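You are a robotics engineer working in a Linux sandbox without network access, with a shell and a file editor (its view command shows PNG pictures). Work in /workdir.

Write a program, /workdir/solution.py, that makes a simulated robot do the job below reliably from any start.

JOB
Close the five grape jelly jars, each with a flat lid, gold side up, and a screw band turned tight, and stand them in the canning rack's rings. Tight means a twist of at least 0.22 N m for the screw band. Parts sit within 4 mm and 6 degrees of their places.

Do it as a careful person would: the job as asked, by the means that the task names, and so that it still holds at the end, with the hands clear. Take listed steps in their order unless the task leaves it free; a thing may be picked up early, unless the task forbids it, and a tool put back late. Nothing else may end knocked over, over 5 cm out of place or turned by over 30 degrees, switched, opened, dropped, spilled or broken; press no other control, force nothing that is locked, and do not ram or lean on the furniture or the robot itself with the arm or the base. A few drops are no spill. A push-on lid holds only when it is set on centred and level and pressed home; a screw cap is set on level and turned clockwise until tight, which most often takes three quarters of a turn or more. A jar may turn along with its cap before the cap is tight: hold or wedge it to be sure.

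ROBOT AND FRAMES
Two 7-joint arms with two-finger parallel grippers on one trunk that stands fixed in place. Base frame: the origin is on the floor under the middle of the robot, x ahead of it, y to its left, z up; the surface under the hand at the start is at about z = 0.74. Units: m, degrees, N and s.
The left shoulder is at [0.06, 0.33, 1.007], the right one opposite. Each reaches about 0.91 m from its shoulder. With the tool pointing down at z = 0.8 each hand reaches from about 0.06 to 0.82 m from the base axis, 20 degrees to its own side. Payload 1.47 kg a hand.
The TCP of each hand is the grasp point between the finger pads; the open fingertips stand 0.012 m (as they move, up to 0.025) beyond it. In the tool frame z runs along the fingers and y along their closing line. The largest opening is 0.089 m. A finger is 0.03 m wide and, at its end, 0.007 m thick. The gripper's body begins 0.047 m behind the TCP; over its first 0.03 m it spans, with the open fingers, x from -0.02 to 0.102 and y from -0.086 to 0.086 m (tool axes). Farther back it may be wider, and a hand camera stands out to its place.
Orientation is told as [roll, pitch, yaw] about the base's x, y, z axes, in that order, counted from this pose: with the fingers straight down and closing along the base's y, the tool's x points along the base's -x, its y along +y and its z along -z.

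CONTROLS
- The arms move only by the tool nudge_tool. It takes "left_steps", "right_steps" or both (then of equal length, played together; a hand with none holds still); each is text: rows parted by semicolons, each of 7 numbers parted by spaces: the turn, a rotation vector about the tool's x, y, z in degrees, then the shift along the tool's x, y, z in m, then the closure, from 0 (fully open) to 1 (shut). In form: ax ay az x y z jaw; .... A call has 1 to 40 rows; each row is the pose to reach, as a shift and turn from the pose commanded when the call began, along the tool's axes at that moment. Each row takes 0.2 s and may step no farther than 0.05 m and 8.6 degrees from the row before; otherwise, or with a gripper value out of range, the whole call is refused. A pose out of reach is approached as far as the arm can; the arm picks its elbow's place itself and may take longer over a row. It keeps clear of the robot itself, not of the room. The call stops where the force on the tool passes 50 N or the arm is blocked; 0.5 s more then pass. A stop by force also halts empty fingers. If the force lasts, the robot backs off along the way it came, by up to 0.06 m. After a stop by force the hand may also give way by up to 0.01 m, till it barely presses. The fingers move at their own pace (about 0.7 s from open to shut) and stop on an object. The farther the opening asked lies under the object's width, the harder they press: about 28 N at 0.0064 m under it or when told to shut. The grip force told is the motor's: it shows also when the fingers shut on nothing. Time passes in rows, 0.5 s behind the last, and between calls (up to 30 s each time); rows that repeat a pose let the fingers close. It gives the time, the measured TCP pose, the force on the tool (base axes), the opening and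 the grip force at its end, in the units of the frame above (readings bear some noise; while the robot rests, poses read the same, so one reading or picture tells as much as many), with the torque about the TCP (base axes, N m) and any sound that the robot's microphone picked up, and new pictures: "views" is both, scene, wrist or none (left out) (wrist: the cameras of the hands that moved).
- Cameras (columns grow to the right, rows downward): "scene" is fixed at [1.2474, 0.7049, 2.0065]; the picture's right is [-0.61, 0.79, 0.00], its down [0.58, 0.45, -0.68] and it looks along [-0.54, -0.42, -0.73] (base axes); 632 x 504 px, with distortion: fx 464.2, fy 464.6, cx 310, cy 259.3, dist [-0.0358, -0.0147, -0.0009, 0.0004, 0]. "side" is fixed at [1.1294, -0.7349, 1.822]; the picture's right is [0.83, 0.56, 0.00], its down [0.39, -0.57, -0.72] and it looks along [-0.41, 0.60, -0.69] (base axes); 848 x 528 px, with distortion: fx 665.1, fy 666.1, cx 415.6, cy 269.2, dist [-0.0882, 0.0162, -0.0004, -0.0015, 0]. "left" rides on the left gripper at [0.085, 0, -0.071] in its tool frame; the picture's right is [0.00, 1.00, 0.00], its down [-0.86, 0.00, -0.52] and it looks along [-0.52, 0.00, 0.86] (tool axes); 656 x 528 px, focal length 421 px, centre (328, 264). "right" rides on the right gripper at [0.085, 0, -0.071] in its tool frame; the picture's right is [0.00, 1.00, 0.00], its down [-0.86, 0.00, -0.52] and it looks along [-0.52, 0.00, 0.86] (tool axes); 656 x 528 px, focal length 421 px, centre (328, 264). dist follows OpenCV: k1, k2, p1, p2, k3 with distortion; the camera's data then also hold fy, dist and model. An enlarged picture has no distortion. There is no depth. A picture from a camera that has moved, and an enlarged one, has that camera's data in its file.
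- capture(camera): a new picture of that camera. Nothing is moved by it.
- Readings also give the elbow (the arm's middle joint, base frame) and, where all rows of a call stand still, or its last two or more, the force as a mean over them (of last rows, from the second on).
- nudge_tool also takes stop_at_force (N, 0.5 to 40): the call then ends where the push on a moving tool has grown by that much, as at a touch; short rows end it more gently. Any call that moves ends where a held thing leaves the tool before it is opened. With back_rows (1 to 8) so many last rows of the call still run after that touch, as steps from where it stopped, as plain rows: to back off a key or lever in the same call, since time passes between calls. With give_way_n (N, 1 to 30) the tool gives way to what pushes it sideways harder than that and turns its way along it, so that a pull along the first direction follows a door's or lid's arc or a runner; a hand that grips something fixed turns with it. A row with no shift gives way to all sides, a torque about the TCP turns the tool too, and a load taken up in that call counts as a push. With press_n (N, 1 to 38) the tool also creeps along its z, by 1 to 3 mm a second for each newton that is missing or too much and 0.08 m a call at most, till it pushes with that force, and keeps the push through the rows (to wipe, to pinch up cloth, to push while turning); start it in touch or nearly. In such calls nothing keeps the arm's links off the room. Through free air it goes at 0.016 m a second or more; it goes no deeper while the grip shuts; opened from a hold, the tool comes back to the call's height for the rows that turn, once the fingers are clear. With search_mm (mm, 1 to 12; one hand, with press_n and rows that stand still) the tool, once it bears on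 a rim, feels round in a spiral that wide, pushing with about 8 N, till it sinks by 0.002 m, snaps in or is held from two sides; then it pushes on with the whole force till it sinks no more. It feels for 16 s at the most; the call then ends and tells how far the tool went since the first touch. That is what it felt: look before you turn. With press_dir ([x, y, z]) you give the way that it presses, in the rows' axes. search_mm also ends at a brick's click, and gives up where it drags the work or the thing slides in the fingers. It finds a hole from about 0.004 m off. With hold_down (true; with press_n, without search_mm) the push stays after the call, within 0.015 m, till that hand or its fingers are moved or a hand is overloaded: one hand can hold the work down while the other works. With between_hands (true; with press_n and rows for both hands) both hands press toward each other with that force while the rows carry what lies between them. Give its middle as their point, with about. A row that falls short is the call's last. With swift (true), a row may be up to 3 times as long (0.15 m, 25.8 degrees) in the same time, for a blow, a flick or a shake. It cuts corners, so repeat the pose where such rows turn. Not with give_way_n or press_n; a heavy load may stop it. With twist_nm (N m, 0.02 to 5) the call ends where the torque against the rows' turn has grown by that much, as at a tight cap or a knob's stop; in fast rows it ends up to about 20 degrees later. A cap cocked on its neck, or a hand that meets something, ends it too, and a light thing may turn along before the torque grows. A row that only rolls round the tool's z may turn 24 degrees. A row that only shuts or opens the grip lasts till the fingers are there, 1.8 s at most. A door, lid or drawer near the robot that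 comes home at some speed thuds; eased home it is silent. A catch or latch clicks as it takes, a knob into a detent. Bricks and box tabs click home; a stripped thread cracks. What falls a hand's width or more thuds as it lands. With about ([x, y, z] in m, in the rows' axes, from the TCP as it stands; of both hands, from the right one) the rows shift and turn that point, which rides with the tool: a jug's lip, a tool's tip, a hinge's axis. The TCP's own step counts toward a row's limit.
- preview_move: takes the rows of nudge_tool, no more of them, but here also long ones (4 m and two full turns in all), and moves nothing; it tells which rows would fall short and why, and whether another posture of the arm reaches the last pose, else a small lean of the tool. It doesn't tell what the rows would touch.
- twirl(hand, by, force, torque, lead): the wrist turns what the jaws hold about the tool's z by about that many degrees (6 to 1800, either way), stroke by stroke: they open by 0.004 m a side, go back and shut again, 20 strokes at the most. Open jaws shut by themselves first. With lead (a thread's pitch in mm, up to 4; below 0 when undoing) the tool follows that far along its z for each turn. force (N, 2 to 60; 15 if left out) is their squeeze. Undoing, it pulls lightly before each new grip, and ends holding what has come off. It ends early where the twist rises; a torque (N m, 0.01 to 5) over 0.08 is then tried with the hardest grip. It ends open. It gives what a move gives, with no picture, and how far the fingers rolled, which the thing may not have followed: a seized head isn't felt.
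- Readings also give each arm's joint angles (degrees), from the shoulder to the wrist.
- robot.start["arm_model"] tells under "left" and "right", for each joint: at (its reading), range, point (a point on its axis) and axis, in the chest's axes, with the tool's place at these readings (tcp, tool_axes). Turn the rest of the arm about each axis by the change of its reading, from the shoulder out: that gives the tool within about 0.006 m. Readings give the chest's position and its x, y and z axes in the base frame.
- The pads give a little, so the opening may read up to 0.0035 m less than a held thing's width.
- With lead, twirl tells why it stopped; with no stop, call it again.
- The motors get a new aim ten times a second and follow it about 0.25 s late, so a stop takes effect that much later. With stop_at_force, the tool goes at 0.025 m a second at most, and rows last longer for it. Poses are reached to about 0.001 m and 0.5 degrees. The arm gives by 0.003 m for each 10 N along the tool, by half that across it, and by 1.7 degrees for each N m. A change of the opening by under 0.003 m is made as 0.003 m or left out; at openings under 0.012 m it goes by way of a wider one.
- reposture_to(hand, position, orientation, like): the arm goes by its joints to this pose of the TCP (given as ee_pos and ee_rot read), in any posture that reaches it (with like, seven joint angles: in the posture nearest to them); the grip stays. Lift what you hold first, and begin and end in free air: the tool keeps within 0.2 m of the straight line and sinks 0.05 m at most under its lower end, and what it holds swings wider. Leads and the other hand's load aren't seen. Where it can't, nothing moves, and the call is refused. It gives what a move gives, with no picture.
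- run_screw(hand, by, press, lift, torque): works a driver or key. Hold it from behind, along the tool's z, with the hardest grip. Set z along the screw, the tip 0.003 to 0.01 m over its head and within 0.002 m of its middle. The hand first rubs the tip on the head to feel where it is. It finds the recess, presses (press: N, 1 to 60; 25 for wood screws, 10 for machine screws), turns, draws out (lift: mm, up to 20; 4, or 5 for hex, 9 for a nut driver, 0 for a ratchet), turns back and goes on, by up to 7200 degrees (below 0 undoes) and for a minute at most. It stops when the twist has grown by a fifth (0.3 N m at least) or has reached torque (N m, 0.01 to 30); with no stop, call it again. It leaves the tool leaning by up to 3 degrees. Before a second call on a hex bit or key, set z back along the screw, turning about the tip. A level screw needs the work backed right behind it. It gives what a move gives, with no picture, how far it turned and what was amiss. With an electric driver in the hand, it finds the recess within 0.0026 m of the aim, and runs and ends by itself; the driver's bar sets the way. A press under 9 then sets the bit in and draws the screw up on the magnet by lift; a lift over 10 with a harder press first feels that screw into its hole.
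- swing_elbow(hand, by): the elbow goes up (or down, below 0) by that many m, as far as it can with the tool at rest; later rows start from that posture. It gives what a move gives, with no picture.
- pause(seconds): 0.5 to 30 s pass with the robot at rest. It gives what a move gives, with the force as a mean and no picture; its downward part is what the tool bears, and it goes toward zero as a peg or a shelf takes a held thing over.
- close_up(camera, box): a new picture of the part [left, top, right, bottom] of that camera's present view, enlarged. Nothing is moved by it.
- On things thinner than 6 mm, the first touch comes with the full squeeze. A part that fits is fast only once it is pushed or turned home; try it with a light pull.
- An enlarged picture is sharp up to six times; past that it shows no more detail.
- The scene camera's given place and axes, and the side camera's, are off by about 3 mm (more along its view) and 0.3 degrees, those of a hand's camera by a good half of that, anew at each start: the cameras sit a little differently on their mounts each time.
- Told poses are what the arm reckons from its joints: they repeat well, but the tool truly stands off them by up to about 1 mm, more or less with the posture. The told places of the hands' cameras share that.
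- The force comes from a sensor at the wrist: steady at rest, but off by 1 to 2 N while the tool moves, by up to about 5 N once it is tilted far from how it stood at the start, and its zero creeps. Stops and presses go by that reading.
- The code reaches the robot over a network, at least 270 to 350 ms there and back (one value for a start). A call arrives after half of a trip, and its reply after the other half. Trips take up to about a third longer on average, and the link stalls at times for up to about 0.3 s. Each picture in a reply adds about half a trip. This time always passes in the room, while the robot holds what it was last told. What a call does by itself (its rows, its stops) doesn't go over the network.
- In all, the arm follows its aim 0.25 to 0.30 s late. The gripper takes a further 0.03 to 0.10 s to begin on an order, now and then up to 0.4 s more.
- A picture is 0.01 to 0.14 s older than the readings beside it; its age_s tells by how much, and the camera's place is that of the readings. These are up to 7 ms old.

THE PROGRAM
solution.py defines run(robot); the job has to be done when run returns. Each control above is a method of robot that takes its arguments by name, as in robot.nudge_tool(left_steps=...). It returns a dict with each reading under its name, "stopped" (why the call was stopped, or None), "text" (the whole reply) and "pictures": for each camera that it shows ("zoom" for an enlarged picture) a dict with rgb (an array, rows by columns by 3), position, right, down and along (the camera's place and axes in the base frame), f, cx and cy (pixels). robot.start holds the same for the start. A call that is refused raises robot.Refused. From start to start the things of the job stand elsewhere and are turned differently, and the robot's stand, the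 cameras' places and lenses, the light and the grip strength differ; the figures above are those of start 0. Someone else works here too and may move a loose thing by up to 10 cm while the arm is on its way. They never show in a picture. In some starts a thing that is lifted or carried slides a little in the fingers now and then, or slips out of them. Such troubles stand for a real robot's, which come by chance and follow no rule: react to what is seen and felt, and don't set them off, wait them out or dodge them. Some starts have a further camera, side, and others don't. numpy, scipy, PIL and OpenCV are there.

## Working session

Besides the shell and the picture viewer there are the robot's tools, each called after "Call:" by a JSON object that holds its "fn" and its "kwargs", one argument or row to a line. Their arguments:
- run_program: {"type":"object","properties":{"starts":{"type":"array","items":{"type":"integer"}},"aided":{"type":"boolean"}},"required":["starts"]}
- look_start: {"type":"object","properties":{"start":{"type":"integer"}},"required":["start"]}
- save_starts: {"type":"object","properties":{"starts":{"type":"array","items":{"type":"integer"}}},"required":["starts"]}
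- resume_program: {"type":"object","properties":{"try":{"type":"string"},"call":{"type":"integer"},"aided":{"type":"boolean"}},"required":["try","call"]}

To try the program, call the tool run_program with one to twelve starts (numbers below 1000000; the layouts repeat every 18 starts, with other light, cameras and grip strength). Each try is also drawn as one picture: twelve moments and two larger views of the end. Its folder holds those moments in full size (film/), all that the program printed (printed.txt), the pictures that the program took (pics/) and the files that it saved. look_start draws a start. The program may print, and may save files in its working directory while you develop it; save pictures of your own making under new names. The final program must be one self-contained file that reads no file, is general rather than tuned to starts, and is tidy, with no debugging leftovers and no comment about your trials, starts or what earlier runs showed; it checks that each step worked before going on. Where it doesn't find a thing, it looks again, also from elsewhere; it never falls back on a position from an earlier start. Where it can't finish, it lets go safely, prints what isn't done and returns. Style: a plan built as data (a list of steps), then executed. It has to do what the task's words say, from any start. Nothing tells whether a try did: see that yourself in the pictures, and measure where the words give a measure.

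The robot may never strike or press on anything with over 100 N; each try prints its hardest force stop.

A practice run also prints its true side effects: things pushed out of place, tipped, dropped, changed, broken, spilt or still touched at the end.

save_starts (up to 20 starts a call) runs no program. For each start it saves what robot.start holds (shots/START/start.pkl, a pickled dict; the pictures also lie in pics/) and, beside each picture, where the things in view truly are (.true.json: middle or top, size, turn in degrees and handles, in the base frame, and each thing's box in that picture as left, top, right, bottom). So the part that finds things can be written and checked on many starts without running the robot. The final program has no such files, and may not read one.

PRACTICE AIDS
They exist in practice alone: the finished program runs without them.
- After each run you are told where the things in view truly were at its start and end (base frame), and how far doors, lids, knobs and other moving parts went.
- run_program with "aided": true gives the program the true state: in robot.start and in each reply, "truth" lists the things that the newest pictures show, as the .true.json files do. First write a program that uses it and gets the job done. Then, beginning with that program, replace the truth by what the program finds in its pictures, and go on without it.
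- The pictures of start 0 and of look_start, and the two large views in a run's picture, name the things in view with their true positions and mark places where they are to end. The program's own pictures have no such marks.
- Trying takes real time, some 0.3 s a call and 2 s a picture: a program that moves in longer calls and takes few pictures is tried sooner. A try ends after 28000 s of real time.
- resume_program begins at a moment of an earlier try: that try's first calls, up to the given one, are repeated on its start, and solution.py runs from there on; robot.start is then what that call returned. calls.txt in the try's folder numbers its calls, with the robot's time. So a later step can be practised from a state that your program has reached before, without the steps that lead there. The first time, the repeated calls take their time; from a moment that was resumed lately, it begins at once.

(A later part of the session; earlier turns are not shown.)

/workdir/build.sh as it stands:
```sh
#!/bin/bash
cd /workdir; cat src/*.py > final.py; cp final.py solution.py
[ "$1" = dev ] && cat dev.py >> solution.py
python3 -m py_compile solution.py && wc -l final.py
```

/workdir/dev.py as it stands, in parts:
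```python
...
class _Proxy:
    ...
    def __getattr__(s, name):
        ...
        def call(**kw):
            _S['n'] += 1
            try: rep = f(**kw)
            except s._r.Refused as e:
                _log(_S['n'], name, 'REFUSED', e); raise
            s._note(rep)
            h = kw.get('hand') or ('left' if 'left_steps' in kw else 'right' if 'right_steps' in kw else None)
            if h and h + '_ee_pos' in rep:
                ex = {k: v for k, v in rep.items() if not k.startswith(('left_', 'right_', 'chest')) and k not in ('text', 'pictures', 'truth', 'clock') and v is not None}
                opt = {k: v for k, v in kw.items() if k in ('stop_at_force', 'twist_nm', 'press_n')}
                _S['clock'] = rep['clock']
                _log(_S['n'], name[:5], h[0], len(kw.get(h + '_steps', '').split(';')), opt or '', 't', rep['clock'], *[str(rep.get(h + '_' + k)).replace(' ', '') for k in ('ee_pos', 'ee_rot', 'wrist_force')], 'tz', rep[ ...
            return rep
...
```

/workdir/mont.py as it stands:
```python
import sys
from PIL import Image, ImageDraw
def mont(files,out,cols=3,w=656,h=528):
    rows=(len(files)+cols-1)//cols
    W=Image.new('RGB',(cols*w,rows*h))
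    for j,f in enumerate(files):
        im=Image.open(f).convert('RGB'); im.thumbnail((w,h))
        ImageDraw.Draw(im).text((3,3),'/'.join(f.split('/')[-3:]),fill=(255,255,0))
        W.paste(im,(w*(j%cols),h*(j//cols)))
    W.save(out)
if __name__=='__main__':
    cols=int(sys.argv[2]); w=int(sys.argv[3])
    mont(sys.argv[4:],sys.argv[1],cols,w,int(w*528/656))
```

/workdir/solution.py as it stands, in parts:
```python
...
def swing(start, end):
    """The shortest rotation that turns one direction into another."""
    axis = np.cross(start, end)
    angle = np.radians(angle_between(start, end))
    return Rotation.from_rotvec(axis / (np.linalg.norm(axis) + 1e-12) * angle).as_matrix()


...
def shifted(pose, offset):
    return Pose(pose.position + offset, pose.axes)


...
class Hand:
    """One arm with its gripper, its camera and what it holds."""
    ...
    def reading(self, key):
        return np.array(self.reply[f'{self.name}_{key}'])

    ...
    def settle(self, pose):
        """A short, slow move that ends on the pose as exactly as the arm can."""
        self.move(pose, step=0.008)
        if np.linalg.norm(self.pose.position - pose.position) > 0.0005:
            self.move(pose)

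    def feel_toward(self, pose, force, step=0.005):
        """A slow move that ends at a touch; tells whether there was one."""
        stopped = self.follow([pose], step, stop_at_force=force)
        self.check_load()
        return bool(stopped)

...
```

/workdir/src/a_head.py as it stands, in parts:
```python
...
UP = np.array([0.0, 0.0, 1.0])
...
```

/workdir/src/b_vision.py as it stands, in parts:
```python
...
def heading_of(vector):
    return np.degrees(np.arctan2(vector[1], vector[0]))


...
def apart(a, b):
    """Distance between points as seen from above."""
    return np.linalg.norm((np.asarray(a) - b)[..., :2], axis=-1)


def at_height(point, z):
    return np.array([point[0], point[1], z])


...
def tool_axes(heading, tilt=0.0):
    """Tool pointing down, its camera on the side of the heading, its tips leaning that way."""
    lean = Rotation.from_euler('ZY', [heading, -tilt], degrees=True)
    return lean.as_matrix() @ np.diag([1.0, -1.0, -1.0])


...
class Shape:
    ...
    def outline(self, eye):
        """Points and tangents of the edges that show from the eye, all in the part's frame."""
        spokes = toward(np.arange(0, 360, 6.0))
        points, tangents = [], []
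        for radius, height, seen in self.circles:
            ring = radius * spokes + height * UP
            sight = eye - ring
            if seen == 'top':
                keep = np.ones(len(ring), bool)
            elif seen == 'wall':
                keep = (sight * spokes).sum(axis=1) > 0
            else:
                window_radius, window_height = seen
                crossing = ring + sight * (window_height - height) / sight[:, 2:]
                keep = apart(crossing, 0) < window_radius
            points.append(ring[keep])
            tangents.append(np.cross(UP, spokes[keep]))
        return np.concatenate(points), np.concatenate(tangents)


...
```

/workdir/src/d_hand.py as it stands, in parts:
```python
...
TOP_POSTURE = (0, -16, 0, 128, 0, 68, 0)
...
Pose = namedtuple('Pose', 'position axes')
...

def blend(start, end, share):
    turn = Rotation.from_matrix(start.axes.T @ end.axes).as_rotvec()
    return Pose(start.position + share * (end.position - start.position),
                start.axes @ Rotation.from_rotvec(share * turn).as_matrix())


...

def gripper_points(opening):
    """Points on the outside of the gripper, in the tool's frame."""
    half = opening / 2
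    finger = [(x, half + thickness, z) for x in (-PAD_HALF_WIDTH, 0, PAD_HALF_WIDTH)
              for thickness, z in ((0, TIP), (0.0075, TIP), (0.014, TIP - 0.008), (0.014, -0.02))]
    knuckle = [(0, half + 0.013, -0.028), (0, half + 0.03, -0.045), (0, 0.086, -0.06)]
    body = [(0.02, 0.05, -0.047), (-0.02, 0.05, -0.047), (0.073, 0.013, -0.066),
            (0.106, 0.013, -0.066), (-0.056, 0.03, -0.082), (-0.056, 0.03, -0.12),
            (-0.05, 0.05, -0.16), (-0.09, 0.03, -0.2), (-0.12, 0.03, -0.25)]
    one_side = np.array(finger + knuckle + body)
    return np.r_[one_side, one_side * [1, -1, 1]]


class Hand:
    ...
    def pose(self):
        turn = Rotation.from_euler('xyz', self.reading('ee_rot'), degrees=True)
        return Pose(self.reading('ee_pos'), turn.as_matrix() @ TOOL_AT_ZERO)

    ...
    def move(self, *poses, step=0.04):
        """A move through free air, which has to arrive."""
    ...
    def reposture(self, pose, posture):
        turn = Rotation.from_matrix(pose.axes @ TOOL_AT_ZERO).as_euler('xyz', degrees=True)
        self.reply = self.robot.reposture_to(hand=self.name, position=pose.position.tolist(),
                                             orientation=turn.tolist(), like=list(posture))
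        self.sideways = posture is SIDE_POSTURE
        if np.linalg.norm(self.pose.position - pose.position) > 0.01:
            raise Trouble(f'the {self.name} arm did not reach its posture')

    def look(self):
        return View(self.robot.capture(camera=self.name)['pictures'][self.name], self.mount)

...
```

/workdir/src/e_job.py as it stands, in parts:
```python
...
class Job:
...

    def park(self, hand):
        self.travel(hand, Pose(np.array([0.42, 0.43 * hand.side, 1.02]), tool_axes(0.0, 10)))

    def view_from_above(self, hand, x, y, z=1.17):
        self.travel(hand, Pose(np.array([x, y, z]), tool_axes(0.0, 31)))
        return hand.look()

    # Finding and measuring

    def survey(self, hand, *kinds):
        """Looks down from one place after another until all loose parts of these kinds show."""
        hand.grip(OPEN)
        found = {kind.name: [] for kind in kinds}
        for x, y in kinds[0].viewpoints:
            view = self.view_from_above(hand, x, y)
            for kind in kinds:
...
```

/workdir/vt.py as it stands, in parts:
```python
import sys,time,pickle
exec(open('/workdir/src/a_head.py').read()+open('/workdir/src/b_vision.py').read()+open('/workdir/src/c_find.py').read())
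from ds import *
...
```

```bash
cd /workdir && python3 - <<'E'
import re
p='src/b_vision.py'; s=open(p).read()
s=s.replace("return np.linalg.norm((np.asarray(a) - b)[..., :2], axis=-1)","return np.linalg.norm(np.asarray(a)[..., :2] - np.asarray(b)[..., :2], axis=-1)")
s=s.replace("apart(crossing, 0) < window_radius","apart(crossing, UP) < window_radius")
open(p,'w').write(s)
E
grep -n "apart(.*, 0)" src/*.py; ./build.sh dev; cut -c1-200 runs/011_start0/log.txt | head -90
```

```text
1199 final.py
== get ready call 0 real 0
1 repos l 1  t 4.0 [0.45,0.3998,1.0803] [-0.2,10.0,179.9] [0.1,0.4,-0.1] tz -0.01 w 0.0888 0.0 [-4,-24,-6,125,-1,70,-9] 
2 repos r 1  t 7.7 [0.4498,-0.4005,1.0797] [-0.1,9.8,179.9] [-0.2,-0.1,0.0] tz 0.0 w 0.0888 0.1 [-3,-24,-7,124,-1,70,-9] 
== find the things call 2 real 12
3 nudge r 1  t 9.0 [0.4499,-0.4003,1.0798] [-0.1,9.7,-180.0] [-0.2,0.0,0.1] tz -0.01 w 0.0888 0.1 [-3,-24,-7,124,-1,70,-9] {"right joints allow a turn about the tool's z of": [240.0, -220.0]}
4 nudge r 11  t 12.1 [0.5399,-0.1395,1.1701] [0.0,31.2,-180.0] [-0.1,-0.2,0.0] tz 0.0 w 0.0888 0.0 [3,-14,20,109,-9,56,27] {"right joints allow a turn about the tool's z of": [190.0, -210.0]}
6 nudge r 12  t 16.6 [0.4197,-0.4303,1.0207] [0.0,10.1,-179.9] [0.0,0.1,0.1] tz -0.01 w 0.0888 0.1 [-4,-29,-11,137,-3,61,-13] {"right joints allow a turn about the tool's z of": [240.0, -210.0]}
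7 nudge l 1  t 17.8 [0.4502,0.4001,1.0802] [-0.2,10.0,179.8] [0.1,0.3,-0.2] tz -0.01 w 0.0888 0.1 [-3,-24,-6,124,-1,70,-9] {"left joints allow a turn about the tool's z of": [220.0, -240.0]}
8 nudge l 8  t 20.3 [0.5794,0.4311,1.1697] [0.2,30.9,-179.8] [0.1,0.7,-0.8] tz -0.06 w 0.0888 0.0 [-2,-12,-10,108,6,54,-14] {"left joints allow a turn about the tool's z of": [200.0, -190.0]}
10 nudge l 11  t 24.4 [0.5605,0.1391,1.17] [0.1,31.0,-179.8] [0.1,0.5,-0.6] tz -0.04 w 0.0888 0.0 [6,-10,18,105,-11,56,28] {"left joints allow a turn about the tool's z of": [200.0, -150.0]}
12 nudge l 12  t 31.5 [0.4207,0.4313,1.0196] [-0.1,10.2,179.9] [-0.2,0.3,-0.6] tz -0.01 w 0.0888 0.1 [-3,-29,-12,137,-4,61,-12] {"left joints allow a turn about the tool's z of": [210.0, -240.0]}
== calibrate the right camera call 12 real 51
13 nudge r 15  t 35.5 [0.5053,-0.0075,0.8642] [0.2,-0.2,-143.9] [-0.1,0.1,0.1] tz -0.01 w 0.0888 0.0 [22,22,16,106,-8,53,5] {"right joints allow a turn about the tool's z of": [180.0, -210.0]}
   fit 14 band [ 0.5043 -0.0064  0.7646] tilt 0.4 score 0.74 moved [ 0.3  0.6 -0.9] ERR [-3.7 -1.5 -0.9] 0
15 nudge r 11  t 39.6 [0.4674,-0.0322,0.8427] [-0.3,30.1,-144.2] [-0.1,0.1,0.0] tz -0.02 w 0.0888 0.1 [25,8,7,145,-19,-3,15] {"right joints allow a turn about the tool's z of": [230.0, -230.0]}
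   fit 16 band [ 0.5045 -0.0064  0.7629] tilt 0.5 score 0.81 moved [ 0.2 -0.  -1.6] ERR [-3.5 -1.5 -2.6] 0
17 nudge r 20  t 45.4 [0.4933,0.0087,0.8713] [0.0,10.1,126.0] [-0.2,-0.1,0.0] tz 0.0 w 0.0888 0.0 [20,24,24,104,-23,57,110] {"right joints allow a turn about the tool's z of": [70.0, -310.0]}
   fit 18 band [ 0.5046 -0.003   0.7644] tilt 0.2 score 0.74 moved [0.  3.4 1.5] ERR [-3.5  2.  -1.1] 0
19 nudge r 6  t 48.7 [0.5181,-0.0214,0.892] [-0.2,-9.9,126.6] [-0.1,-0.2,0.0] tz -0.01 w 0.0888 0.0 [6,23,28,104,0,57,86] {"right joints allow a turn about the tool's z of": [90.0, -290.0]}
   fit 20 band [ 0.5044 -0.0031  0.7652] tilt 0.5 score 0.77 moved [-0.2 -0.1  0.8] ERR [-3.7  1.9 -0.3] 0
21 nudge r 27  t 56.1 [0.491,0.0155,0.8935] [-0.4,-10.0,-53.9] [-0.2,-0.3,0.0] tz 0.0 w 0.0888 0.1 [-3,32,55,100,-39,68,-60] {"right joints allow a turn about the tool's z of": [250.0, -130.0]}
   fit 22 band [ 0.5081 -0.0067  0.7653] tilt 0.2 score 0.78 moved [ 3.7 -3.6  0.1] ERR [ 0.1 -1.7 -0.2] 0
23 nudge r 6  t 59.2 [0.5196,-0.0223,0.8738] [0.1,10.2,-53.9] [0.1,0.0,0.0] tz 0.0 w 0.0888 0.2 [-20,38,60,103,-26,59,-77] {"right joints allow a turn about the tool's z of": [280.0, -120.0]}
   fit 24 band [ 0.5079 -0.0068  0.764 ] tilt 0.4 score 0.74 moved [-0.2 -0.1 -1.3] ERR [-0.  -1.8 -1.5] 0
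25 nudge r 21  t 65.4 [0.4181,-0.4304,1.02] [0.1,10.2,179.8] [0.1,-0.2,0.2] tz 0.0 w 0.0888 0.1 [-147,40,140,136,-26,67,7] {"right joints allow a turn about the tool's z of": [180.0, -210.0]}
   mount [-0.2 -2.1 -1.3] [-0.04  0.03  0.02] misfit 0.39
== calibrate the left camera call 25 real 90
26 nudge l 15  t 69.5 [0.5037,-0.0073,0.8659] [0.1,-0.3,142.8] [-0.1,0.3,-0.3] tz 0.0 w 0.0888 0.1 [24,24,15,104,-7,54,5] {"left joints allow a turn about the tool's z of": [210.0, -180.0]}
   fit 27 band [ 0.5087 -0.0051  0.7647] tilt 0.3 score 0.76 moved [ 4.7  1.9 -0.8] ERR [ 0.7 -0.  -0.8] 0
28 nudge l 10  t 73.3 [0.4725,0.0215,0.8426] [-0.1,30.2,143.2] [0.9,0.3,-0.7] tz -0.06 w 0.0888 0.1 [28,10,5,143,-19,-3,15] {"left joints allow a turn about the tool's z of": [230.0, -230.0]}
   fit 29 band [ 0.5086 -0.0045  0.765 ] tilt 0.3 score 0.83 moved [-0.1  0.6  0.3] ERR [ 0.6  0.5 -0.5] 0
30 nudge l 20  t 79.2 [0.52,0.0103,0.8736] [0.1,10.0,53.2] [0.4,-0.1,0.5] tz 0.01 w 0.0888 0.1 [13,25,22,102,1,55,-95] {"left joints allow a turn about the tool's z of": [110.0, -290.0]}
   fit 31 band [ 0.5073 -0.0045  0.7644] tilt 0.5 score 0.77 moved [-1.4 -0.  -0.6] ERR [-0.8  0.5 -1.1] 0
32 nudge l 6  t 82.2 [0.4945,-0.0219,0.8924] [-0.1,-9.9,53.3] [-0.4,0.3,-0.4] tz 0.0 w 0.0888 0.2 [26,23,18,101,-20,60,-73] {"left joints allow a turn about the tool's z of": [110.0, -260.0]}
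   fit 33 band [ 0.5074 -0.0045  0.7644] tilt 0.3 score 0.77 moved [ 0.1 -0.   0. ] ERR [-0.6  0.5 -1.1] 0
34 nudge l 27  t 89.8 [0.5205,0.0131,0.8921] [0.0,-9.9,-126.8] [0.2,-0.3,0.3] tz -0.01 w 0.0888 0.1 [34,22,-4,101,13,59,77] {"left joints allow a turn about the tool's z of": [290.0, -110.0]}
   fit 35 band [ 0.509  -0.0032  0.7643] tilt 0.1 score 0.84 moved [ 1.6  1.3 -0. ] ERR [ 1.   1.8 -1.2] 0
36 nudge l 6  t 93.1 [0.4975,-0.0182,0.8731] [0.2,9.9,-126.6] [-0.5,0.2,-0.3] tz -0.01 w 0.0888 0.1 [50,23,-9,103,-8,55,99] {"left joints allow a turn about the tool's z of": [290.0, -80.0]}
   fit 37 band [ 0.509  -0.0032  0.7648] tilt 0.3 score 0.77 moved [0.  0.  0.4] ERR [ 1.   1.8 -0.7] 0
38 nudge l 15  t 98.1 [0.4197,0.4294,1.021] [0.0,9.9,-179.9] [0.1,0.3,-0.4] tz 0.0 w 0.0888 0.0 [32,-38,-39,136,-25,66,6] {"left joints allow a turn about the tool's z of": [210.0, -190.0]}
   mount [-0.3  0.8  0.6] [ 0.01 -0.01 -0.  ] misfit 0.3
== bring jar 1 to the work place call 38 real 134
39 nudge l 10  t 101.0 [0.5004,0.1787,1.0795] [-0.2,31.1,-180.0] [0.3,0.9,-0.9] tz -0.06 w 0.0888 0.1 [39,-24,-14,132,-26,46,40] {"left joints allow a turn about the tool's z of": [240.0, -200.0]}
Traceback (most recent call last):
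  File "solution.py", line 1265, in run
    try: _run(r)
         ~~~~^^^
  File "solution.py", line 1195, in run
    step.action()
    ~~~~~~~~~~~^^
  File "solution.py", line 1260, in act
    _log('==', st.title, 'call', _S['n'], 'real', round(_time.time() - _S['t0'])); return st.action()
                                                                                          ~~~~~~~~~^^
  File "solution.py", line 1016, in bring_jar
    place = self.choose_work_place()
  File "solution.py", line 887, in choose_work_place
    spare = (apart(points[:, None], posts) - needed).min(axis=1)
             ~~~~~^^^^^^^^^^^^^^^^^^^^^^^^
  File "solution.py", line 48, in apart
    return np.linalg.norm((np.asarray(a) - b)[..., :2], axis=-1)
                           ~~~~~~~~~~~~~~^~~
ValueError: operands could not be broadcast together with shapes (22317,1,3) (22,4) 

END canning rack [0.669, 0.177, 0.771] -92.0 0
END grape jelly jar [0.499, 0.5, 0.796] 160.0 0
END flat lid [0.67, -0.005, 0.758] -90.0 0
END grape jelly jar [0.59, 0.371, 0.796] 11.0 0
END flat lid [0.67, -0.095, 0.758] -90.0 0
END grape jelly jar [0.61, 0.47, 0.796] -90.0 0
END flat lid [0.67, -0.185, 0.758] -90.0 0
END grape jelly jar [0.729, 0.579, 0.796] -150.0 0
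END flat lid [0.751, -0.05, 0.758] -90.0 0
END grape jelly jar [0.688, 0.39, 0.796] -98.0 0
END flat lid [0.751, -0.14, 0.758] -90.0 0
END screw band [0.508, -0.005, 0.757] -90.0 0
END screw band [0.508, -0.095, 0.757] -90.0 0
END screw band [0.508, -0.185, 0.757] -90.0 0
END screw band [0.588, -0.05, 0.757] -90.0 0
END screw band [0.588, -0.18, 0.757] 177.0 0
```

Call:
{"fn": "run_program", "kwargs": {
  "starts": [0],
  "aided": true
}}

```text
start 0: the program ran to its end; ended at 89 s after 35 calls; force stops 0; side effects: none; picture: runs/012_start0/film.png
truly, at the start (base frame, m): canning rack middle [0.669, 0.177, 0.771], turned -92.0 degrees; grape jelly jar middle [0.499, 0.5, 0.796], turned 160.0 degrees; flat lid middle [0.67, -0.005, 0.758], turned -90.0 degrees; grape jelly jar middle [0.59, 0.371, 0.796], turned 11.0 degrees; flat lid middle [0.67, -0.095, 0.758], turned -90.0 degrees; grape jelly jar middle [0.61, 0.47, 0.796], turned -90.0 degrees; flat lid middle [0.67, -0.185, 0.758], turned -90.0 degrees; grape jelly jar middle [0.729, 0.579, 0.796], turned -150.0 degrees; flat lid middle [0.751, -0.05, 0.758], turned -90.0 degrees; grape jelly jar middle [0.688, 0.39, 0.796], turned -98.0 degrees; flat lid middle [0.751, -0.14, 0.758], turned -90.0 degrees; screw band middle [0.508, -0.005, 0.757], turned -90.0 degrees; screw band middle [0.508, -0.095, 0.757], turned -90.0 degrees; screw band middle [0.508, -0.185, 0.757], turned -90.0 degrees; screw band middle [0.588, -0.05, 0.757], turned -90.0 degrees; screw band middle [0.588, -0.18, 0.757], turned 177.0 degrees
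truly, at the end (base frame, m): canning rack middle [0.669, 0.177, 0.771], turned -92.0 degrees; grape jelly jar middle [0.499, 0.5, 0.796], turned 160.0 degrees; flat lid middle [0.67, -0.005, 0.758], turned -90.0 degrees; grape jelly jar middle [0.59, 0.371, 0.796], turned 11.0 degrees; flat lid middle [0.67, -0.095, 0.758], turned -90.0 degrees; grape jelly jar middle [0.61, 0.47, 0.796], turned -90.0 degrees; flat lid middle [0.67, -0.185, 0.758], turned -90.0 degrees; grape jelly jar middle [0.729, 0.579, 0.796], turned -150.0 degrees; flat lid middle [0.751, -0.05, 0.758], turned -90.0 degrees; grape jelly jar middle [0.688, 0.39, 0.796], turned -98.0 degrees; flat lid middle [0.751, -0.14, 0.758], turned -90.0 degrees; screw band middle [0.508, -0.005, 0.757], turned -90.0 degrees; screw band middle [0.508, -0.095, 0.757], turned -90.0 degrees; screw band middle [0.508, -0.185, 0.757], turned -90.0 degrees; screw band middle [0.588, -0.05, 0.757], turned -90.0 degrees; screw band middle [0.588, -0.18, 0.757], turned 177.0 degrees
done: get ready
done: find the things
done: calibrate the right camera
calibrate the left camera: the left hand did not reach its aim
calls 35 clock 88.6 real 90
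```

```bash
cd /workdir && sed -i "s/ex = {k: v for k, v in rep.items() if not k.startswith(('left_', 'right_', 'chest'))/ex = {k: v for k, v in rep.items() if 'joints allow' not in k and not k.startswith(('left_', 'right_', 'chest'))/" dev.py; sed -n '14,70p' runs/012_start0/log.txt | grep -v "^END" | sed 's/{"[a-z]* joints allow[^]]*\]//' | cut -c1-260; tail -3 runs/012_start0/calls.txt | cut -c1-600
```

```text
   fit 14 band [ 0.5042 -0.0064  0.7645] tilt 0.5 score 0.75 moved [ 0.2  0.6 -1. ] ERR [-3.8 -1.5 -1. ] 0
15 nudge r 11  t 40.0 [0.4669,-0.0334,0.8415] [-0.4,30.2,-144.0] [-0.3,0.3,0.1] tz -0.04 w 0.0888 0.1 [26,8,7,146,-13,-4,10] }
   fit 16 band [ 0.5046 -0.0062  0.7626] tilt 0.3 score 0.79 moved [ 0.4  0.2 -1.9] ERR [-3.4 -1.3 -2.9] 0
17 nudge r 20  t 45.9 [0.4939,0.0095,0.8712] [0.0,10.1,125.8] [-0.1,-0.1,0.5] tz -0.01 w 0.0888 0.1 [20,24,25,104,-24,57,110] }
   fit 18 band [ 0.5045 -0.0031  0.7642] tilt 0.5 score 0.74 moved [-0.2  3.1  1.6] ERR [-3.5  1.9 -1.3] 0
19 nudge r 6  t 49.2 [0.5184,-0.0208,0.8916] [0.2,-9.8,126.6] [-0.1,-0.2,-0.1] tz -0.01 w 0.0888 0.0 [6,23,28,103,-1,57,86] }
   fit 20 band [ 0.5045 -0.0033  0.7655] tilt 0.5 score 0.78 moved [-0.  -0.2  1.3] ERR [-3.6  1.7 -0. ] 0
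21 nudge r 27  t 56.6 [0.4909,0.0147,0.8939] [-0.1,-9.8,-53.8] [-0.1,-0.1,-0.1] tz 0.0 w 0.0888 0.1 [-3,32,55,101,-38,67,-61] }
   fit 22 band [ 0.5081 -0.0069  0.7653] tilt 0.2 score 0.8 moved [ 3.7 -3.6 -0.2] ERR [ 0.2 -1.9 -0.2] 0
23 nudge r 6  t 59.8 [0.5197,-0.0223,0.8744] [0.0,9.9,-54.2] [-0.1,-0.1,0.2] tz -0.02 w 0.0888 0.0 [-20,38,61,103,-27,59,-77] }
   fit 24 band [ 0.5078 -0.0068  0.7641] tilt 0.3 score 0.73 moved [-0.3  0.1 -1.1] ERR [-0.1 -1.8 -1.4] 0
25 nudge r 21  t 65.8 [0.4199,-0.4311,1.0181] [-0.5,10.2,-179.9] [-0.2,0.0,0.0] tz -0.01 w 0.0888 0.0 [-146,39,139,136,-26,66,6] }
   mount [-0.1 -1.9 -1.7] [-0.04  0.04  0.02] misfit 0.75
== calibrate the left camera call 25 real 66
26 nudge l 15  t 69.9 [0.5047,-0.0064,0.8662] [0.1,0.0,142.8] [-0.2,0.4,0.0] tz 0.0 w 0.0888 0.0 [24,23,15,104,-7,53,5] }
   fit 27 band [ 0.5088 -0.0046  0.7647] tilt 0.3 score 0.78 moved [ 4.8  2.4 -0.8] ERR [ 0.7  0.4 -0.8] 0
28 nudge l 10  t 73.8 [0.4729,0.0224,0.8426] [-0.2,30.0,143.3] [1.1,0.8,-0.5] tz -0.09 w 0.0888 0.1 [28,10,5,143,-20,-2,16] }
   fit 29 band [ 0.5086 -0.0046  0.7648] tilt 0.3 score 0.83 moved [-0.2  0.   0.1] ERR [ 0.5  0.4 -0.7] 0
30 nudge l 20  t 79.6 [0.5201,0.0105,0.8727] [0.1,10.3,53.4] [0.1,0.2,0.3] tz -0.01 w 0.0888 0.1 [13,25,21,102,2,55,-96] }
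   fit 31 band [ 0.5074 -0.0047  0.7645] tilt 0.3 score 0.78 moved [-1.2 -0.1 -0.2] ERR [-0.6  0.3 -1. ] 0
32 nudge l 6  t 82.7 [0.4938,-0.0225,0.8922] [0.0,-10.1,53.0] [-0.2,0.3,-0.6] tz -0.01 w 0.0888 0.1 [27,23,18,101,-20,60,-73] }
   fit 33 band [ 0.5075 -0.0043  0.7643] tilt 0.2 score 0.77 moved [ 0.1  0.4 -0.2] ERR [-0.5  0.7 -1.2] 0
34 nudge l 27  t 88.6 [0.5131,0.0031,0.908] [0.1,-10.2,-73.5] [0.2,0.2,0.0] tz 0.0 w 0.0888 0.1 [-26,94,112,104,-89,102,-175] {'left hand out of reach, approached as far as the arm can': 'row 19 (row 19: joint 7 at its end (1 is at the shoulder); short by 0.00
!!!! TROUBLE 34 the left hand did not reach its aim
33 83.1 s close_up
34 88.6 s nudge_tool
35 89.0 s capture
```

```bash
cd /workdir && python3 - <<'E'
p='src/d_hand.py'; s=open(p).read()
old=s[s.index("def blend(start, end, share):"):s.index("def gripper_points")]
new='''def spin_and_lean(start, end):
    """The turn between poses, as a spin about the upright that never faces the robot, and a lean."""
    first, last = (heading_of(np.cross(UP, pose.axes[:, 1])) for pose in (start, end))
    spin = np.radians(last - first) * UP
    unspun = Rotation.from_rotvec(-spin).as_matrix() @ end.axes
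    return spin, Rotation.from_matrix(start.axes.T @ unspun).as_rotvec()


def blend(start, end, share):
    spin, lean = Rotation.from_rotvec(share * np.array(spin_and_lean(start, end))).as_matrix()
    return Pose(start.position + share * (end.position - start.position), spin @ start.axes @ lean)


def turn_between(start, end):
    return np.degrees(np.linalg.norm(spin_and_lean(start, end), axis=1).sum())


'''
s=s.replace(old,new)
open(p,'w').write(s)
p='src/e_job.py'; s=open(p).read()
old=s[s.index("    def park(self, hand):"):s.index("    # Finding and measuring")]
new='''    def fly(self, hand, goal):
        """Takes an empty hand up and on to a high pose, where the arm has its usual posture."""
        if hand.pose.position[2] < 0.96:
            hand.move(Pose(at_height(hand.pose.position, 0.97), hand.pose.axes))
        hand.reposture(goal, TOP_POSTURE)

    def park(self, hand):
        self.fly(hand, Pose(np.array([0.42, 0.43 * hand.side, 1.02]), tool_axes(0.0, 10)))

    def view_from_above(self, hand, x, y, z=1.17):
        self.fly(hand, Pose(np.array([x, y, z]), tool_axes(0.0, 31)))
        return hand.look()

'''
s=s.replace(old,new)
open(p,'w').write(s)
E
./build.sh dev
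```

```text
1212 final.py
```

Call:
{"fn": "run_program", "kwargs": {
  "starts": [0],
  "aided": true
}}

```text
start 0: the program ran to its end; ended at 208 s after 98 calls; force stops 0; side effects: none; picture: runs/013_start0/film.png
truly, at the start (base frame, m): canning rack middle [0.669, 0.177, 0.771], turned -92.0 degrees; grape jelly jar middle [0.499, 0.5, 0.796], turned 160.0 degrees; flat lid middle [0.67, -0.005, 0.758], turned -90.0 degrees; grape jelly jar middle [0.59, 0.371, 0.796], turned 11.0 degrees; flat lid middle [0.67, -0.095, 0.758], turned -90.0 degrees; grape jelly jar middle [0.61, 0.47, 0.796], turned -90.0 degrees; flat lid middle [0.67, -0.185, 0.758], turned -90.0 degrees; grape jelly jar middle [0.729, 0.579, 0.796], turned -150.0 degrees; flat lid middle [0.751, -0.05, 0.758], turned -90.0 degrees; grape jelly jar middle [0.688, 0.39, 0.796], turned -98.0 degrees; flat lid middle [0.751, -0.14, 0.758], turned -90.0 degrees; screw band middle [0.508, -0.005, 0.757], turned -90.0 degrees; screw band middle [0.508, -0.095, 0.757], turned -90.0 degrees; screw band middle [0.508, -0.185, 0.757], turned -90.0 degrees; screw band middle [0.588, -0.05, 0.757], turned -90.0 degrees; screw band middle [0.588, -0.18, 0.757], turned 177.0 degrees
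truly, at the end (base frame, m): canning rack middle [0.669, 0.177, 0.771], turned -92.0 degrees; grape jelly jar middle [0.499, 0.5, 0.796], turned 160.0 degrees; flat lid middle [0.484, 0.12, 0.836], turned -104.0 degrees; grape jelly jar middle [0.483, 0.119, 0.788], turned 9.0 degrees; flat lid middle [0.67, -0.095, 0.758], turned -90.0 degrees; grape jelly jar middle [0.61, 0.47, 0.796], turned -90.0 degrees; flat lid middle [0.67, -0.185, 0.758], turned -90.0 degrees; grape jelly jar middle [0.729, 0.579, 0.796], turned -150.0 degrees; flat lid middle [0.751, -0.05, 0.758], turned -90.0 degrees; grape jelly jar middle [0.688, 0.39, 0.796], turned -98.0 degrees; flat lid middle [0.751, -0.14, 0.758], turned -90.0 degrees; screw band middle [0.486, 0.124, 0.839], turned 2.0 degrees; screw band middle [0.508, -0.095, 0.757], turned -90.0 degrees; screw band middle [0.508, -0.185, 0.757], turned -90.0 degrees; screw band middle [0.588, -0.05, 0.757], turned -90.0 degrees; screw band middle [0.588, -0.18, 0.757], turned 177.0 degrees
done: get ready
done: find the things
done: calibrate the right camera
done: calibrate the left camera
done: bring jar 1 to the work place
done: lay a lid on jar 1
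set a band on jar 1: the band does not sit on the neck
calls 98 clock 206.7 real 377
```

```bash
cd /workdir && cat > lg.sh <<'E'
#!/bin/bash
# lg.sh rundir from_pattern [maxlines]
d=$(ls -d runs/$1* | head -1)
sed -n "/$2/,\$p" $d/log.txt | grep -v "^END" | cut -c1-${4:-230} | head -${3:-80}
E
chmod +x lg.sh; ./lg.sh 013 "== bring jar 1" 100; grep "^==" runs/013*/log.txt; ls runs/013*/ | head -50
```

```text
== bring jar 1 to the work place call 40 real 131
41 repos l 1  t 98.3 [0.4997,0.1789,1.0798] [-0.2,30.8,179.9] [0.1,0.9,-0.8] tz -0.07 w 0.0888 0.0 [4,-25,16,133,-6,42,24] 
43 nudge l 1  t 100.5 [0.4997,0.1788,1.0798] [-0.1,30.8,179.9] [0.1,0.5,-1.0] tz -0.04 w 0.0888 0.1 [4,-25,16,133,-6,42,24] 
44 repos l 1  t 103.2 [0.5803,0.4297,1.17] [0.2,31.0,179.9] [0.4,0.4,-1.0] tz -0.03 w 0.0888 0.1 [-1,-12,-11,108,5,54,-14] 
46 nudge l 12  t 108.0 [0.5898,0.3726,0.9038] [-0.1,0.4,-155.2] [0.1,0.4,-0.2] tz 0.01 w 0.0888 0.1 [0,15,-4,109,1,56,19] 
   fit 47 jar [0.5902 0.3721 0.8436] tilt 0.8 score 0.79 moved [0.2 1.1 1.6] ERR [ 0.9  1.4 -0.4] 0
48 nudge l 3  t 110.4 [0.5898,0.372,0.876] [-0.1,-0.4,-155.7] [-0.2,0.2,-0.3] tz 0.01 w 0.078 0.1 [-1,18,-4,110,2,53,19] 
49 nudge l 14 {'stop_at_force': 6} t 114.1 [0.5904,0.3718,0.8128] [-0.2,0.1,-155.2] [0.0,0.1,-0.2] tz 0.0 w 0.078 0.1 [-3,23,-2,113,0,43,20] 
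50 nudge l 1  t 116.2 [0.5906,0.3718,0.8132] [-0.2,0.1,-155.2] [0.2,0.1,-0.2] tz 0.01 w 0.0621 27.9 [-3,23,-2,113,0,43,20] 
51 nudge l 3  t 117.8 [0.5905,0.3715,0.8284] [-0.2,0.1,-155.2] [-0.1,0.2,-4.0] tz 0.0 w 0.0621 27.7 [-3,22,-2,113,0,46,20] 
52 nudge l 17  t 122.2 [0.4834,0.1195,0.8218] [0.2,0.0,-156.6] [0.2,0.2,-4.2] tz 0.0 w 0.0621 28.0 [17,13,9,127,-3,40,52] 
53 nudge l 19 {'stop_at_force': 3.0} t 125.8 [0.484,0.1194,0.8055] [-0.2,-0.1,-156.6] [0.2,0.2,-3.1] tz 0.01 w 0.0621 27.7 [18,15,9,127,-4,38,53] {'stopped': "stopped in row 14 (left hand): the force on the tool changed by as much
54 nudge l 1  t 127.1 [0.484,0.1194,0.8057] [-0.2,-0.1,-156.6] [0.1,0.1,-0.2] tz 0.0 w 0.0756 0.1 [18,15,9,127,-4,38,53] 
55 nudge l 5  t 129.1 [0.4839,0.1192,0.8854] [-0.2,0.0,-156.6] [0.0,0.0,-0.1] tz 0.01 w 0.0756 0.1 [17,7,10,123,-2,50,51] 
   fit 56 jar [0.4834 0.1198 0.8357] tilt 0.3 score 0.77 moved [-0.6  0.6 -0.3] ERR [ 0.4  1.  -0.3] 0
57 nudge l 4  t 131.5 [0.4838,0.1194,0.9701] [-0.3,-0.1,-156.6] [-0.3,0.3,-0.7] tz -0.01 w 0.0756 0.0 [17,1,10,116,0,64,50] 
58 repos l 1  t 133.9 [0.4195,0.4299,1.0199] [0.1,10.1,-179.8] [-0.1,0.4,-0.5] tz 0.0 w 0.0756 0.0 [-3,-29,-12,137,-4,61,-12] 
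== lay a lid on jar 1 call 58 real 200
59 nudge r 1  t 135.0 [0.4203,-0.4301,1.0195] [0.4,10.0,-179.9] [-0.1,-0.4,0.0] tz 0.0 w 0.0888 0.1 [-3,-29,-12,137,-4,61,-12] 
60 repos r 1  t 137.7 [0.5401,-0.1415,1.1696] [0.0,30.8,-179.9] [0.0,-0.1,0.1] tz -0.01 w 0.0888 0.0 [2,-14,21,109,-8,56,26] 
62 nudge r 17  t 143.9 [0.6684,-0.0059,0.8213] [0.2,0.1,-122.0] [-0.3,0.0,0.0] tz -0.01 w 0.0888 0.1 [17,56,20,59,-18,67,-22] 
   fit 63 lid [ 0.668  -0.0047  0.7598] tilt 1.2 score 0.77 moved [ 1.   2.3 -0.2] ERR [-2.   0.3 -0.2] 0
   fit 63 lid [ 0.668  -0.0047  0.7598] tilt 1.2 score 0.76 moved [1.  2.3 5.8] ERR [-2.   0.3 -0.2] 0
64 nudge r 3  t 146.4 [0.6675,-0.0037,0.7916] [0.2,0.0,-122.0] [0.0,-0.3,0.1] tz -0.01 w 0.074 0.1 [18,58,19,60,-18,64,-22] 
65 nudge r 5 {'stop_at_force': 6} t 148.3 [0.6684,-0.0053,0.7725] [-0.3,0.1,-122.0] [-0.2,-0.2,-0.2] tz 0.0 w 0.074 0.1 [17,60,19,60,-18,63,-22] 
66 nudge r 1  t 149.8 [0.6683,-0.0051,0.7727] [-0.3,0.1,-121.5] [0.2,-0.1,0.4] tz -0.01 w 0.0591 17.7 [17,60,19,60,-18,63,-22] 
67 nudge r 3  t 151.3 [0.6684,-0.0053,0.7873] [-0.3,0.2,-121.5] [0.2,-0.2,-0.1] tz -0.01 w 0.0591 17.6 [17,58,19,60,-18,64,-23] 
68 nudge r 21  t 156.6 [0.4413,0.0755,0.8733] [-0.1,-0.2,-133.2] [0.0,-0.2,0.0] tz -0.01 w 0.0591 18.4 [22,25,28,104,-14,55,9] 
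   fit 69 jar [0.4816 0.1186 0.8357] tilt 2.4 score 0.57 moved [-1.8 -1.2 -0.3] ERR [-0.5  1.4 -0.2] 0
70 nudge r 4  t 159.2 [0.4818,0.1193,0.8721] [-0.1,0.2,-133.7] [0.1,-0.3,0.4] tz -0.01 w 0.0591 17.6 [27,36,26,86,-17,61,10] 
   fit 71 lid [0.4805 0.1199 0.859 ] tilt 2.7 score 0.58 moved [-1.5  0.4 -0.2] ERR [-2.6 -0.2 -1. ] 0
72 nudge r 3  t 161.4 [0.4828,0.1168,0.8623] [-0.6,2.9,-133.3] [0.0,-0.1,0.0] tz -0.01 w 0.0591 18.1 [25,34,26,91,-17,55,10] 
73 nudge r 2  t 162.8 [0.4822,0.1178,0.863] [-0.6,2.9,-133.3] [0.1,-0.2,0.0] tz -0.01 w 0.0591 17.9 [26,34,26,91,-17,55,10] 
74 nudge r 10 {'stop_at_force': 3.0} t 165.2 [0.4825,0.1179,0.8559] [-0.6,2.9,-133.3] [-0.2,-0.4,0.7] tz -0.01 w 0.0591 18.1 [26,35,26,92,-17,54,10] {'stopped': "stopped in row 8 (right hand): the force on the tool changed by as m
75 nudge r 1  t 166.6 [0.4825,0.1179,0.8559] [-0.6,2.9,-133.3] [0.1,-0.2,0.3] tz -0.01 w 0.0729 0.0 [26,35,26,92,-17,54,10] 
76 nudge r 4  t 168.3 [0.482,0.1177,0.9155] [-0.6,2.9,-133.3] [0.1,-0.1,-0.1] tz -0.01 w 0.0729 0.1 [25,31,27,88,-15,62,9] 
   fit 77 lid [0.4818 0.1197 0.8382] tilt 0.8 score 0.72 moved [ 0.3  1.1 -0.8] ERR [-2.2  0.7  0.2] 0
== set a band on jar 1 call 77 real 284
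78 nudge r 1  t 170.7 [0.4821,0.1177,0.9154] [-0.6,2.9,-133.3] [0.0,-0.2,0.1] tz -0.01 w 0.0888 0.0 [25,31,27,88,-15,62,9] 
79 nudge r 3  t 172.5 [0.4818,0.1179,0.9707] [-0.6,2.9,-133.3] [-0.2,-0.2,0.1] tz -0.02 w 0.0888 0.1 [26,29,28,82,-14,70,8] 
80 repos r 1  t 174.8 [0.5403,-0.1401,1.1704] [0.1,31.2,180.0] [0.1,-0.2,0.1] tz 0.0 w 0.0888 0.2 [-4,-15,26,109,-6,56,26] 
82 nudge r 16  t 180.0 [0.503,-0.0052,0.8258] [0.2,-0.1,126.1] [-0.2,-0.2,0.0] tz -0.01 w 0.0888 0.1 [6,29,33,108,-20,50,104] 
   fit 83 band [ 0.5066 -0.0051  0.765 ] tilt 0.5 score 0.77 moved [1.6 0.9 1.5] ERR [-1.5 -0.1 -0.5] 0
84 nudge r 3  t 182.4 [0.5072,-0.0054,0.7969] [0.2,-0.1,126.1] [-0.2,-0.3,0.3] tz -0.01 w 0.0799 0.0 [8,33,31,107,-23,46,105] 
85 nudge r 6 {'stop_at_force': 6} t 184.6 [0.5066,-0.0044,0.7722] [-0.3,-0.1,126.1] [-0.1,-0.3,0.1] tz 0.0 w 0.0799 0.2 [9,35,29,108,-24,43,106] 
86 nudge r 1  t 186.8 [0.5067,-0.0044,0.7726] [-0.3,-0.1,126.1] [-0.1,-0.1,0.3] tz -0.01 w 0.0651 27.4 [9,35,29,108,-24,43,106] 
87 nudge r 3  t 188.3 [0.5064,-0.0046,0.7873] [-0.3,-0.1,126.1] [0.1,0.0,0.0] tz -0.01 w 0.0651 28.2 [9,33,30,108,-23,44,105] 
88 nudge r 23  t 194.0 [0.4387,0.0732,0.8808] [-0.2,-0.1,-133.5] [-0.3,-0.1,0.0] tz -0.01 w 0.0651 27.8 [-1,34,57,103,-32,61,21] 
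   fit 89 lid [0.4797 0.1195 0.8349] tilt 5.2 score 0.53 moved [-1.9  0.8 -4.1] ERR [-4.2  0.4 -3.1] 0
90 nudge r 5  t 196.7 [0.4794,0.1193,0.8814] [-0.3,-0.2,-133.0] [0.0,-0.1,-0.1] tz -0.01 w 0.0651 27.8 [11,44,51,84,-35,69,20] 
   fit 91 band [0.4794 0.1213 0.874 ] tilt 0.3 score 0.78 moved [-0.2  1.7  0.2] ERR [-1.6  0.3 -0.5] 0
92 nudge r 3  t 199.1 [0.4802,0.117,0.8725] [-0.3,-0.2,-133.0] [-0.2,-0.1,0.3] tz -0.01 w 0.0651 28.1 [10,44,50,86,-35,67,20] 
93 nudge r 2  t 200.6 [0.4791,0.1177,0.8728] [-0.7,0.4,-133.5] [-0.1,-0.1,0.0] tz -0.01 w 0.0651 27.6 [10,44,51,86,-35,66,20] 
94 nudge r 16 {'stop_at_force': 3.0} t 203.4 [0.4796,0.1182,0.8623] [-0.7,0.4,-133.5] [-0.1,-0.2,0.6] tz -0.01 w 0.0651 27.7 [10,44,50,87,-36,65,21] {'stopped': "stopped in row 9 (right hand): the force on the tool changed by as m
95 nudge r 1  t 204.8 [0.4797,0.1182,0.8623] [-0.7,0.4,-133.5] [0.0,-0.1,0.2] tz -0.01 w 0.0797 0.0 [10,44,50,87,-36,65,21] 
96 nudge r 4  t 206.7 [0.4797,0.1176,0.9224] [-0.7,0.4,-133.5] [0.0,-0.2,0.2] tz -0.01 w 0.0797 0.1 [10,41,52,82,-32,72,18] 
   fit 97 band [0.4855 0.1264 0.8465] tilt 19.8 score 0.59 moved [5.8 6.9 0.5] ERR [-2.6  0.3 -0.5] 25
!!!! TROUBLE 97 the band does not sit on the neck
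== get ready call 0 real 0
== find the things call 2 real 9
== calibrate the right camera call 12 real 38
== calibrate the left camera call 26 real 78
== bring jar 1 to the work place call 40 real 131
== lay a lid on jar 1 call 58 real 200
== set a band on jar 1 call 77 real 284
calls.txt
film
film.png
fit_0014.jpg
fit_0016.jpg
fit_0018.jpg
fit_0020.jpg
fit_0022.jpg
fit_0024.jpg
fit_0028.jpg
fit_0030.jpg
fit_0032.jpg
fit_0034.jpg
fit_0036.jpg
fit_0038.jpg
fit_0047.jpg
fit_0056.jpg
fit_0063.jpg
fit_0069.jpg
fit_0071.jpg
fit_0077.jpg
fit_0083.jpg
fit_0089.jpg
fit_0091.jpg
fit_0097.jpg
log.txt
pics
printed.txt
solution.py
```

```bash
cd /workdir && python3 mont.py v/a.png 3 560 runs/013*/fit_00{63,69,71,77,89,91}.jpg
```

```text
(no output)
```

View /workdir/v/a.png

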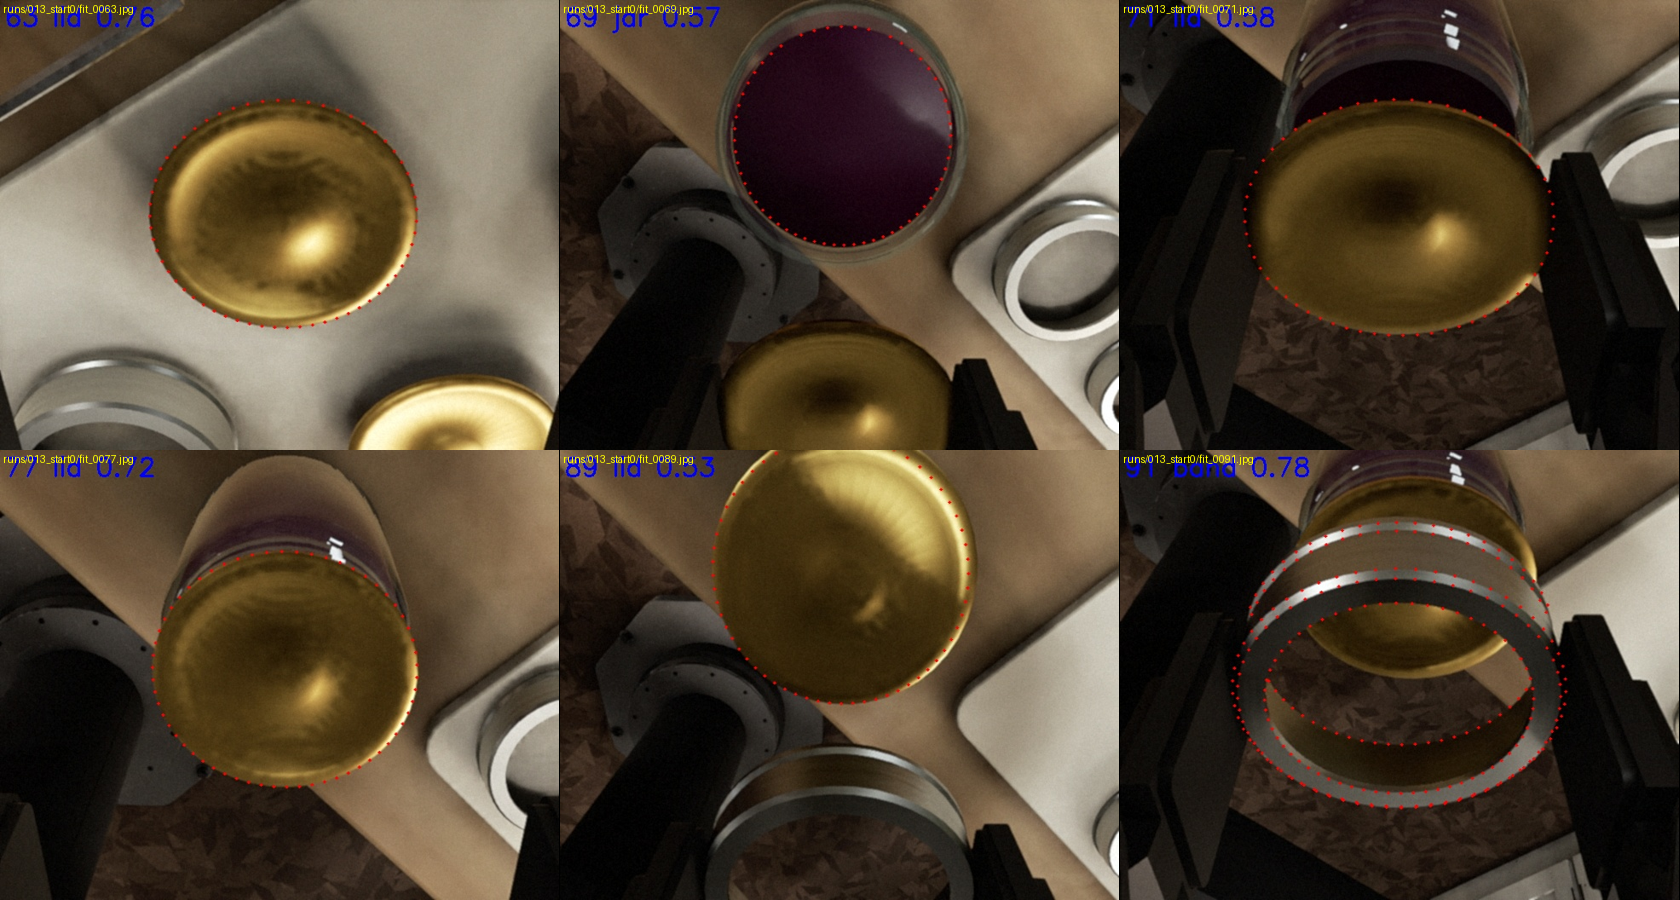

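```bash
cd /workdir && cat > exp_head.py <<'E'

np.set_printoptions(legacy='1.25', suppress=True, linewidth=220, precision=4)
class _R:
    def __init__(s, r):
        s._r = r; s.Refused = r.Refused; s.start = dict(r.start); pics = {}
        for n in ('left', 'right'): pics[n] = r.capture(camera=n)['pictures'][n]
        s.start['pictures'] = pics; s.start.setdefault('chest position', [0, 0, 1.007])
    def __getattr__(s, n): return getattr(s._r, n)
def truth(robot, cam, near, r=0.06):
    return [(t['name'][-4:], t['centre'], t['tilt']) for t in robot.capture(camera=cam)['truth'] if apart(t['centre'], near) < r]
E
cat > x1.py <<'E'
def run(robot):
    robot = _R(robot); h = Hand(robot, 'right'); h.opening = 0.0
    p0 = Pose(np.array([0.4822, 0.1192, 0.872]), swing(h.pose.axes[:, 2], -UP) @ h.pose.axes)
    print(truth(robot, 'scene', p0.position))
    for dx, dy in [(0,0),(1,0),(-1,0),(0,1),(0,-1),(1.5,0),(-1.5,0),(0,1.5),(0,-1.5),(2,0),(-2,0),(0,2),(0,-2),(2.5,0),(-2.5,0),(0,2.5),(0,-2.5),(3,3),(-3,-3)]:
        p = shifted(p0, np.array([dx, dy, 0]) * 1e-3)
        h.settle(p); t0 = h.reading('torque'); f0 = h.reading('wrist_force')
        s = h.feel_toward(shifted(p, -0.024 * UP), 3.0, 0.0015)
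        print((dx, dy), 'at', ((h.pose.position - p0.position) * 1e3).round(1), s, 'F', (h.reading('wrist_force') - f0).round(1), 'T', (h.reading('torque') - t0).round(2), truth(robot, 'scene', p0.position))
        h.move(Pose(at_height(h.pose.position, 0.872), p0.axes), step=0.005)
E
cat src/[a-d]*.py exp_head.py x1.py > solution.py; sed -n '92,96p' runs/013*/calls.txt
```

```text
92 199.1 s nudge_tool
93 200.6 s nudge_tool
94 203.4 s nudge_tool
95 204.8 s nudge_tool
96 206.7 s nudge_tool
```

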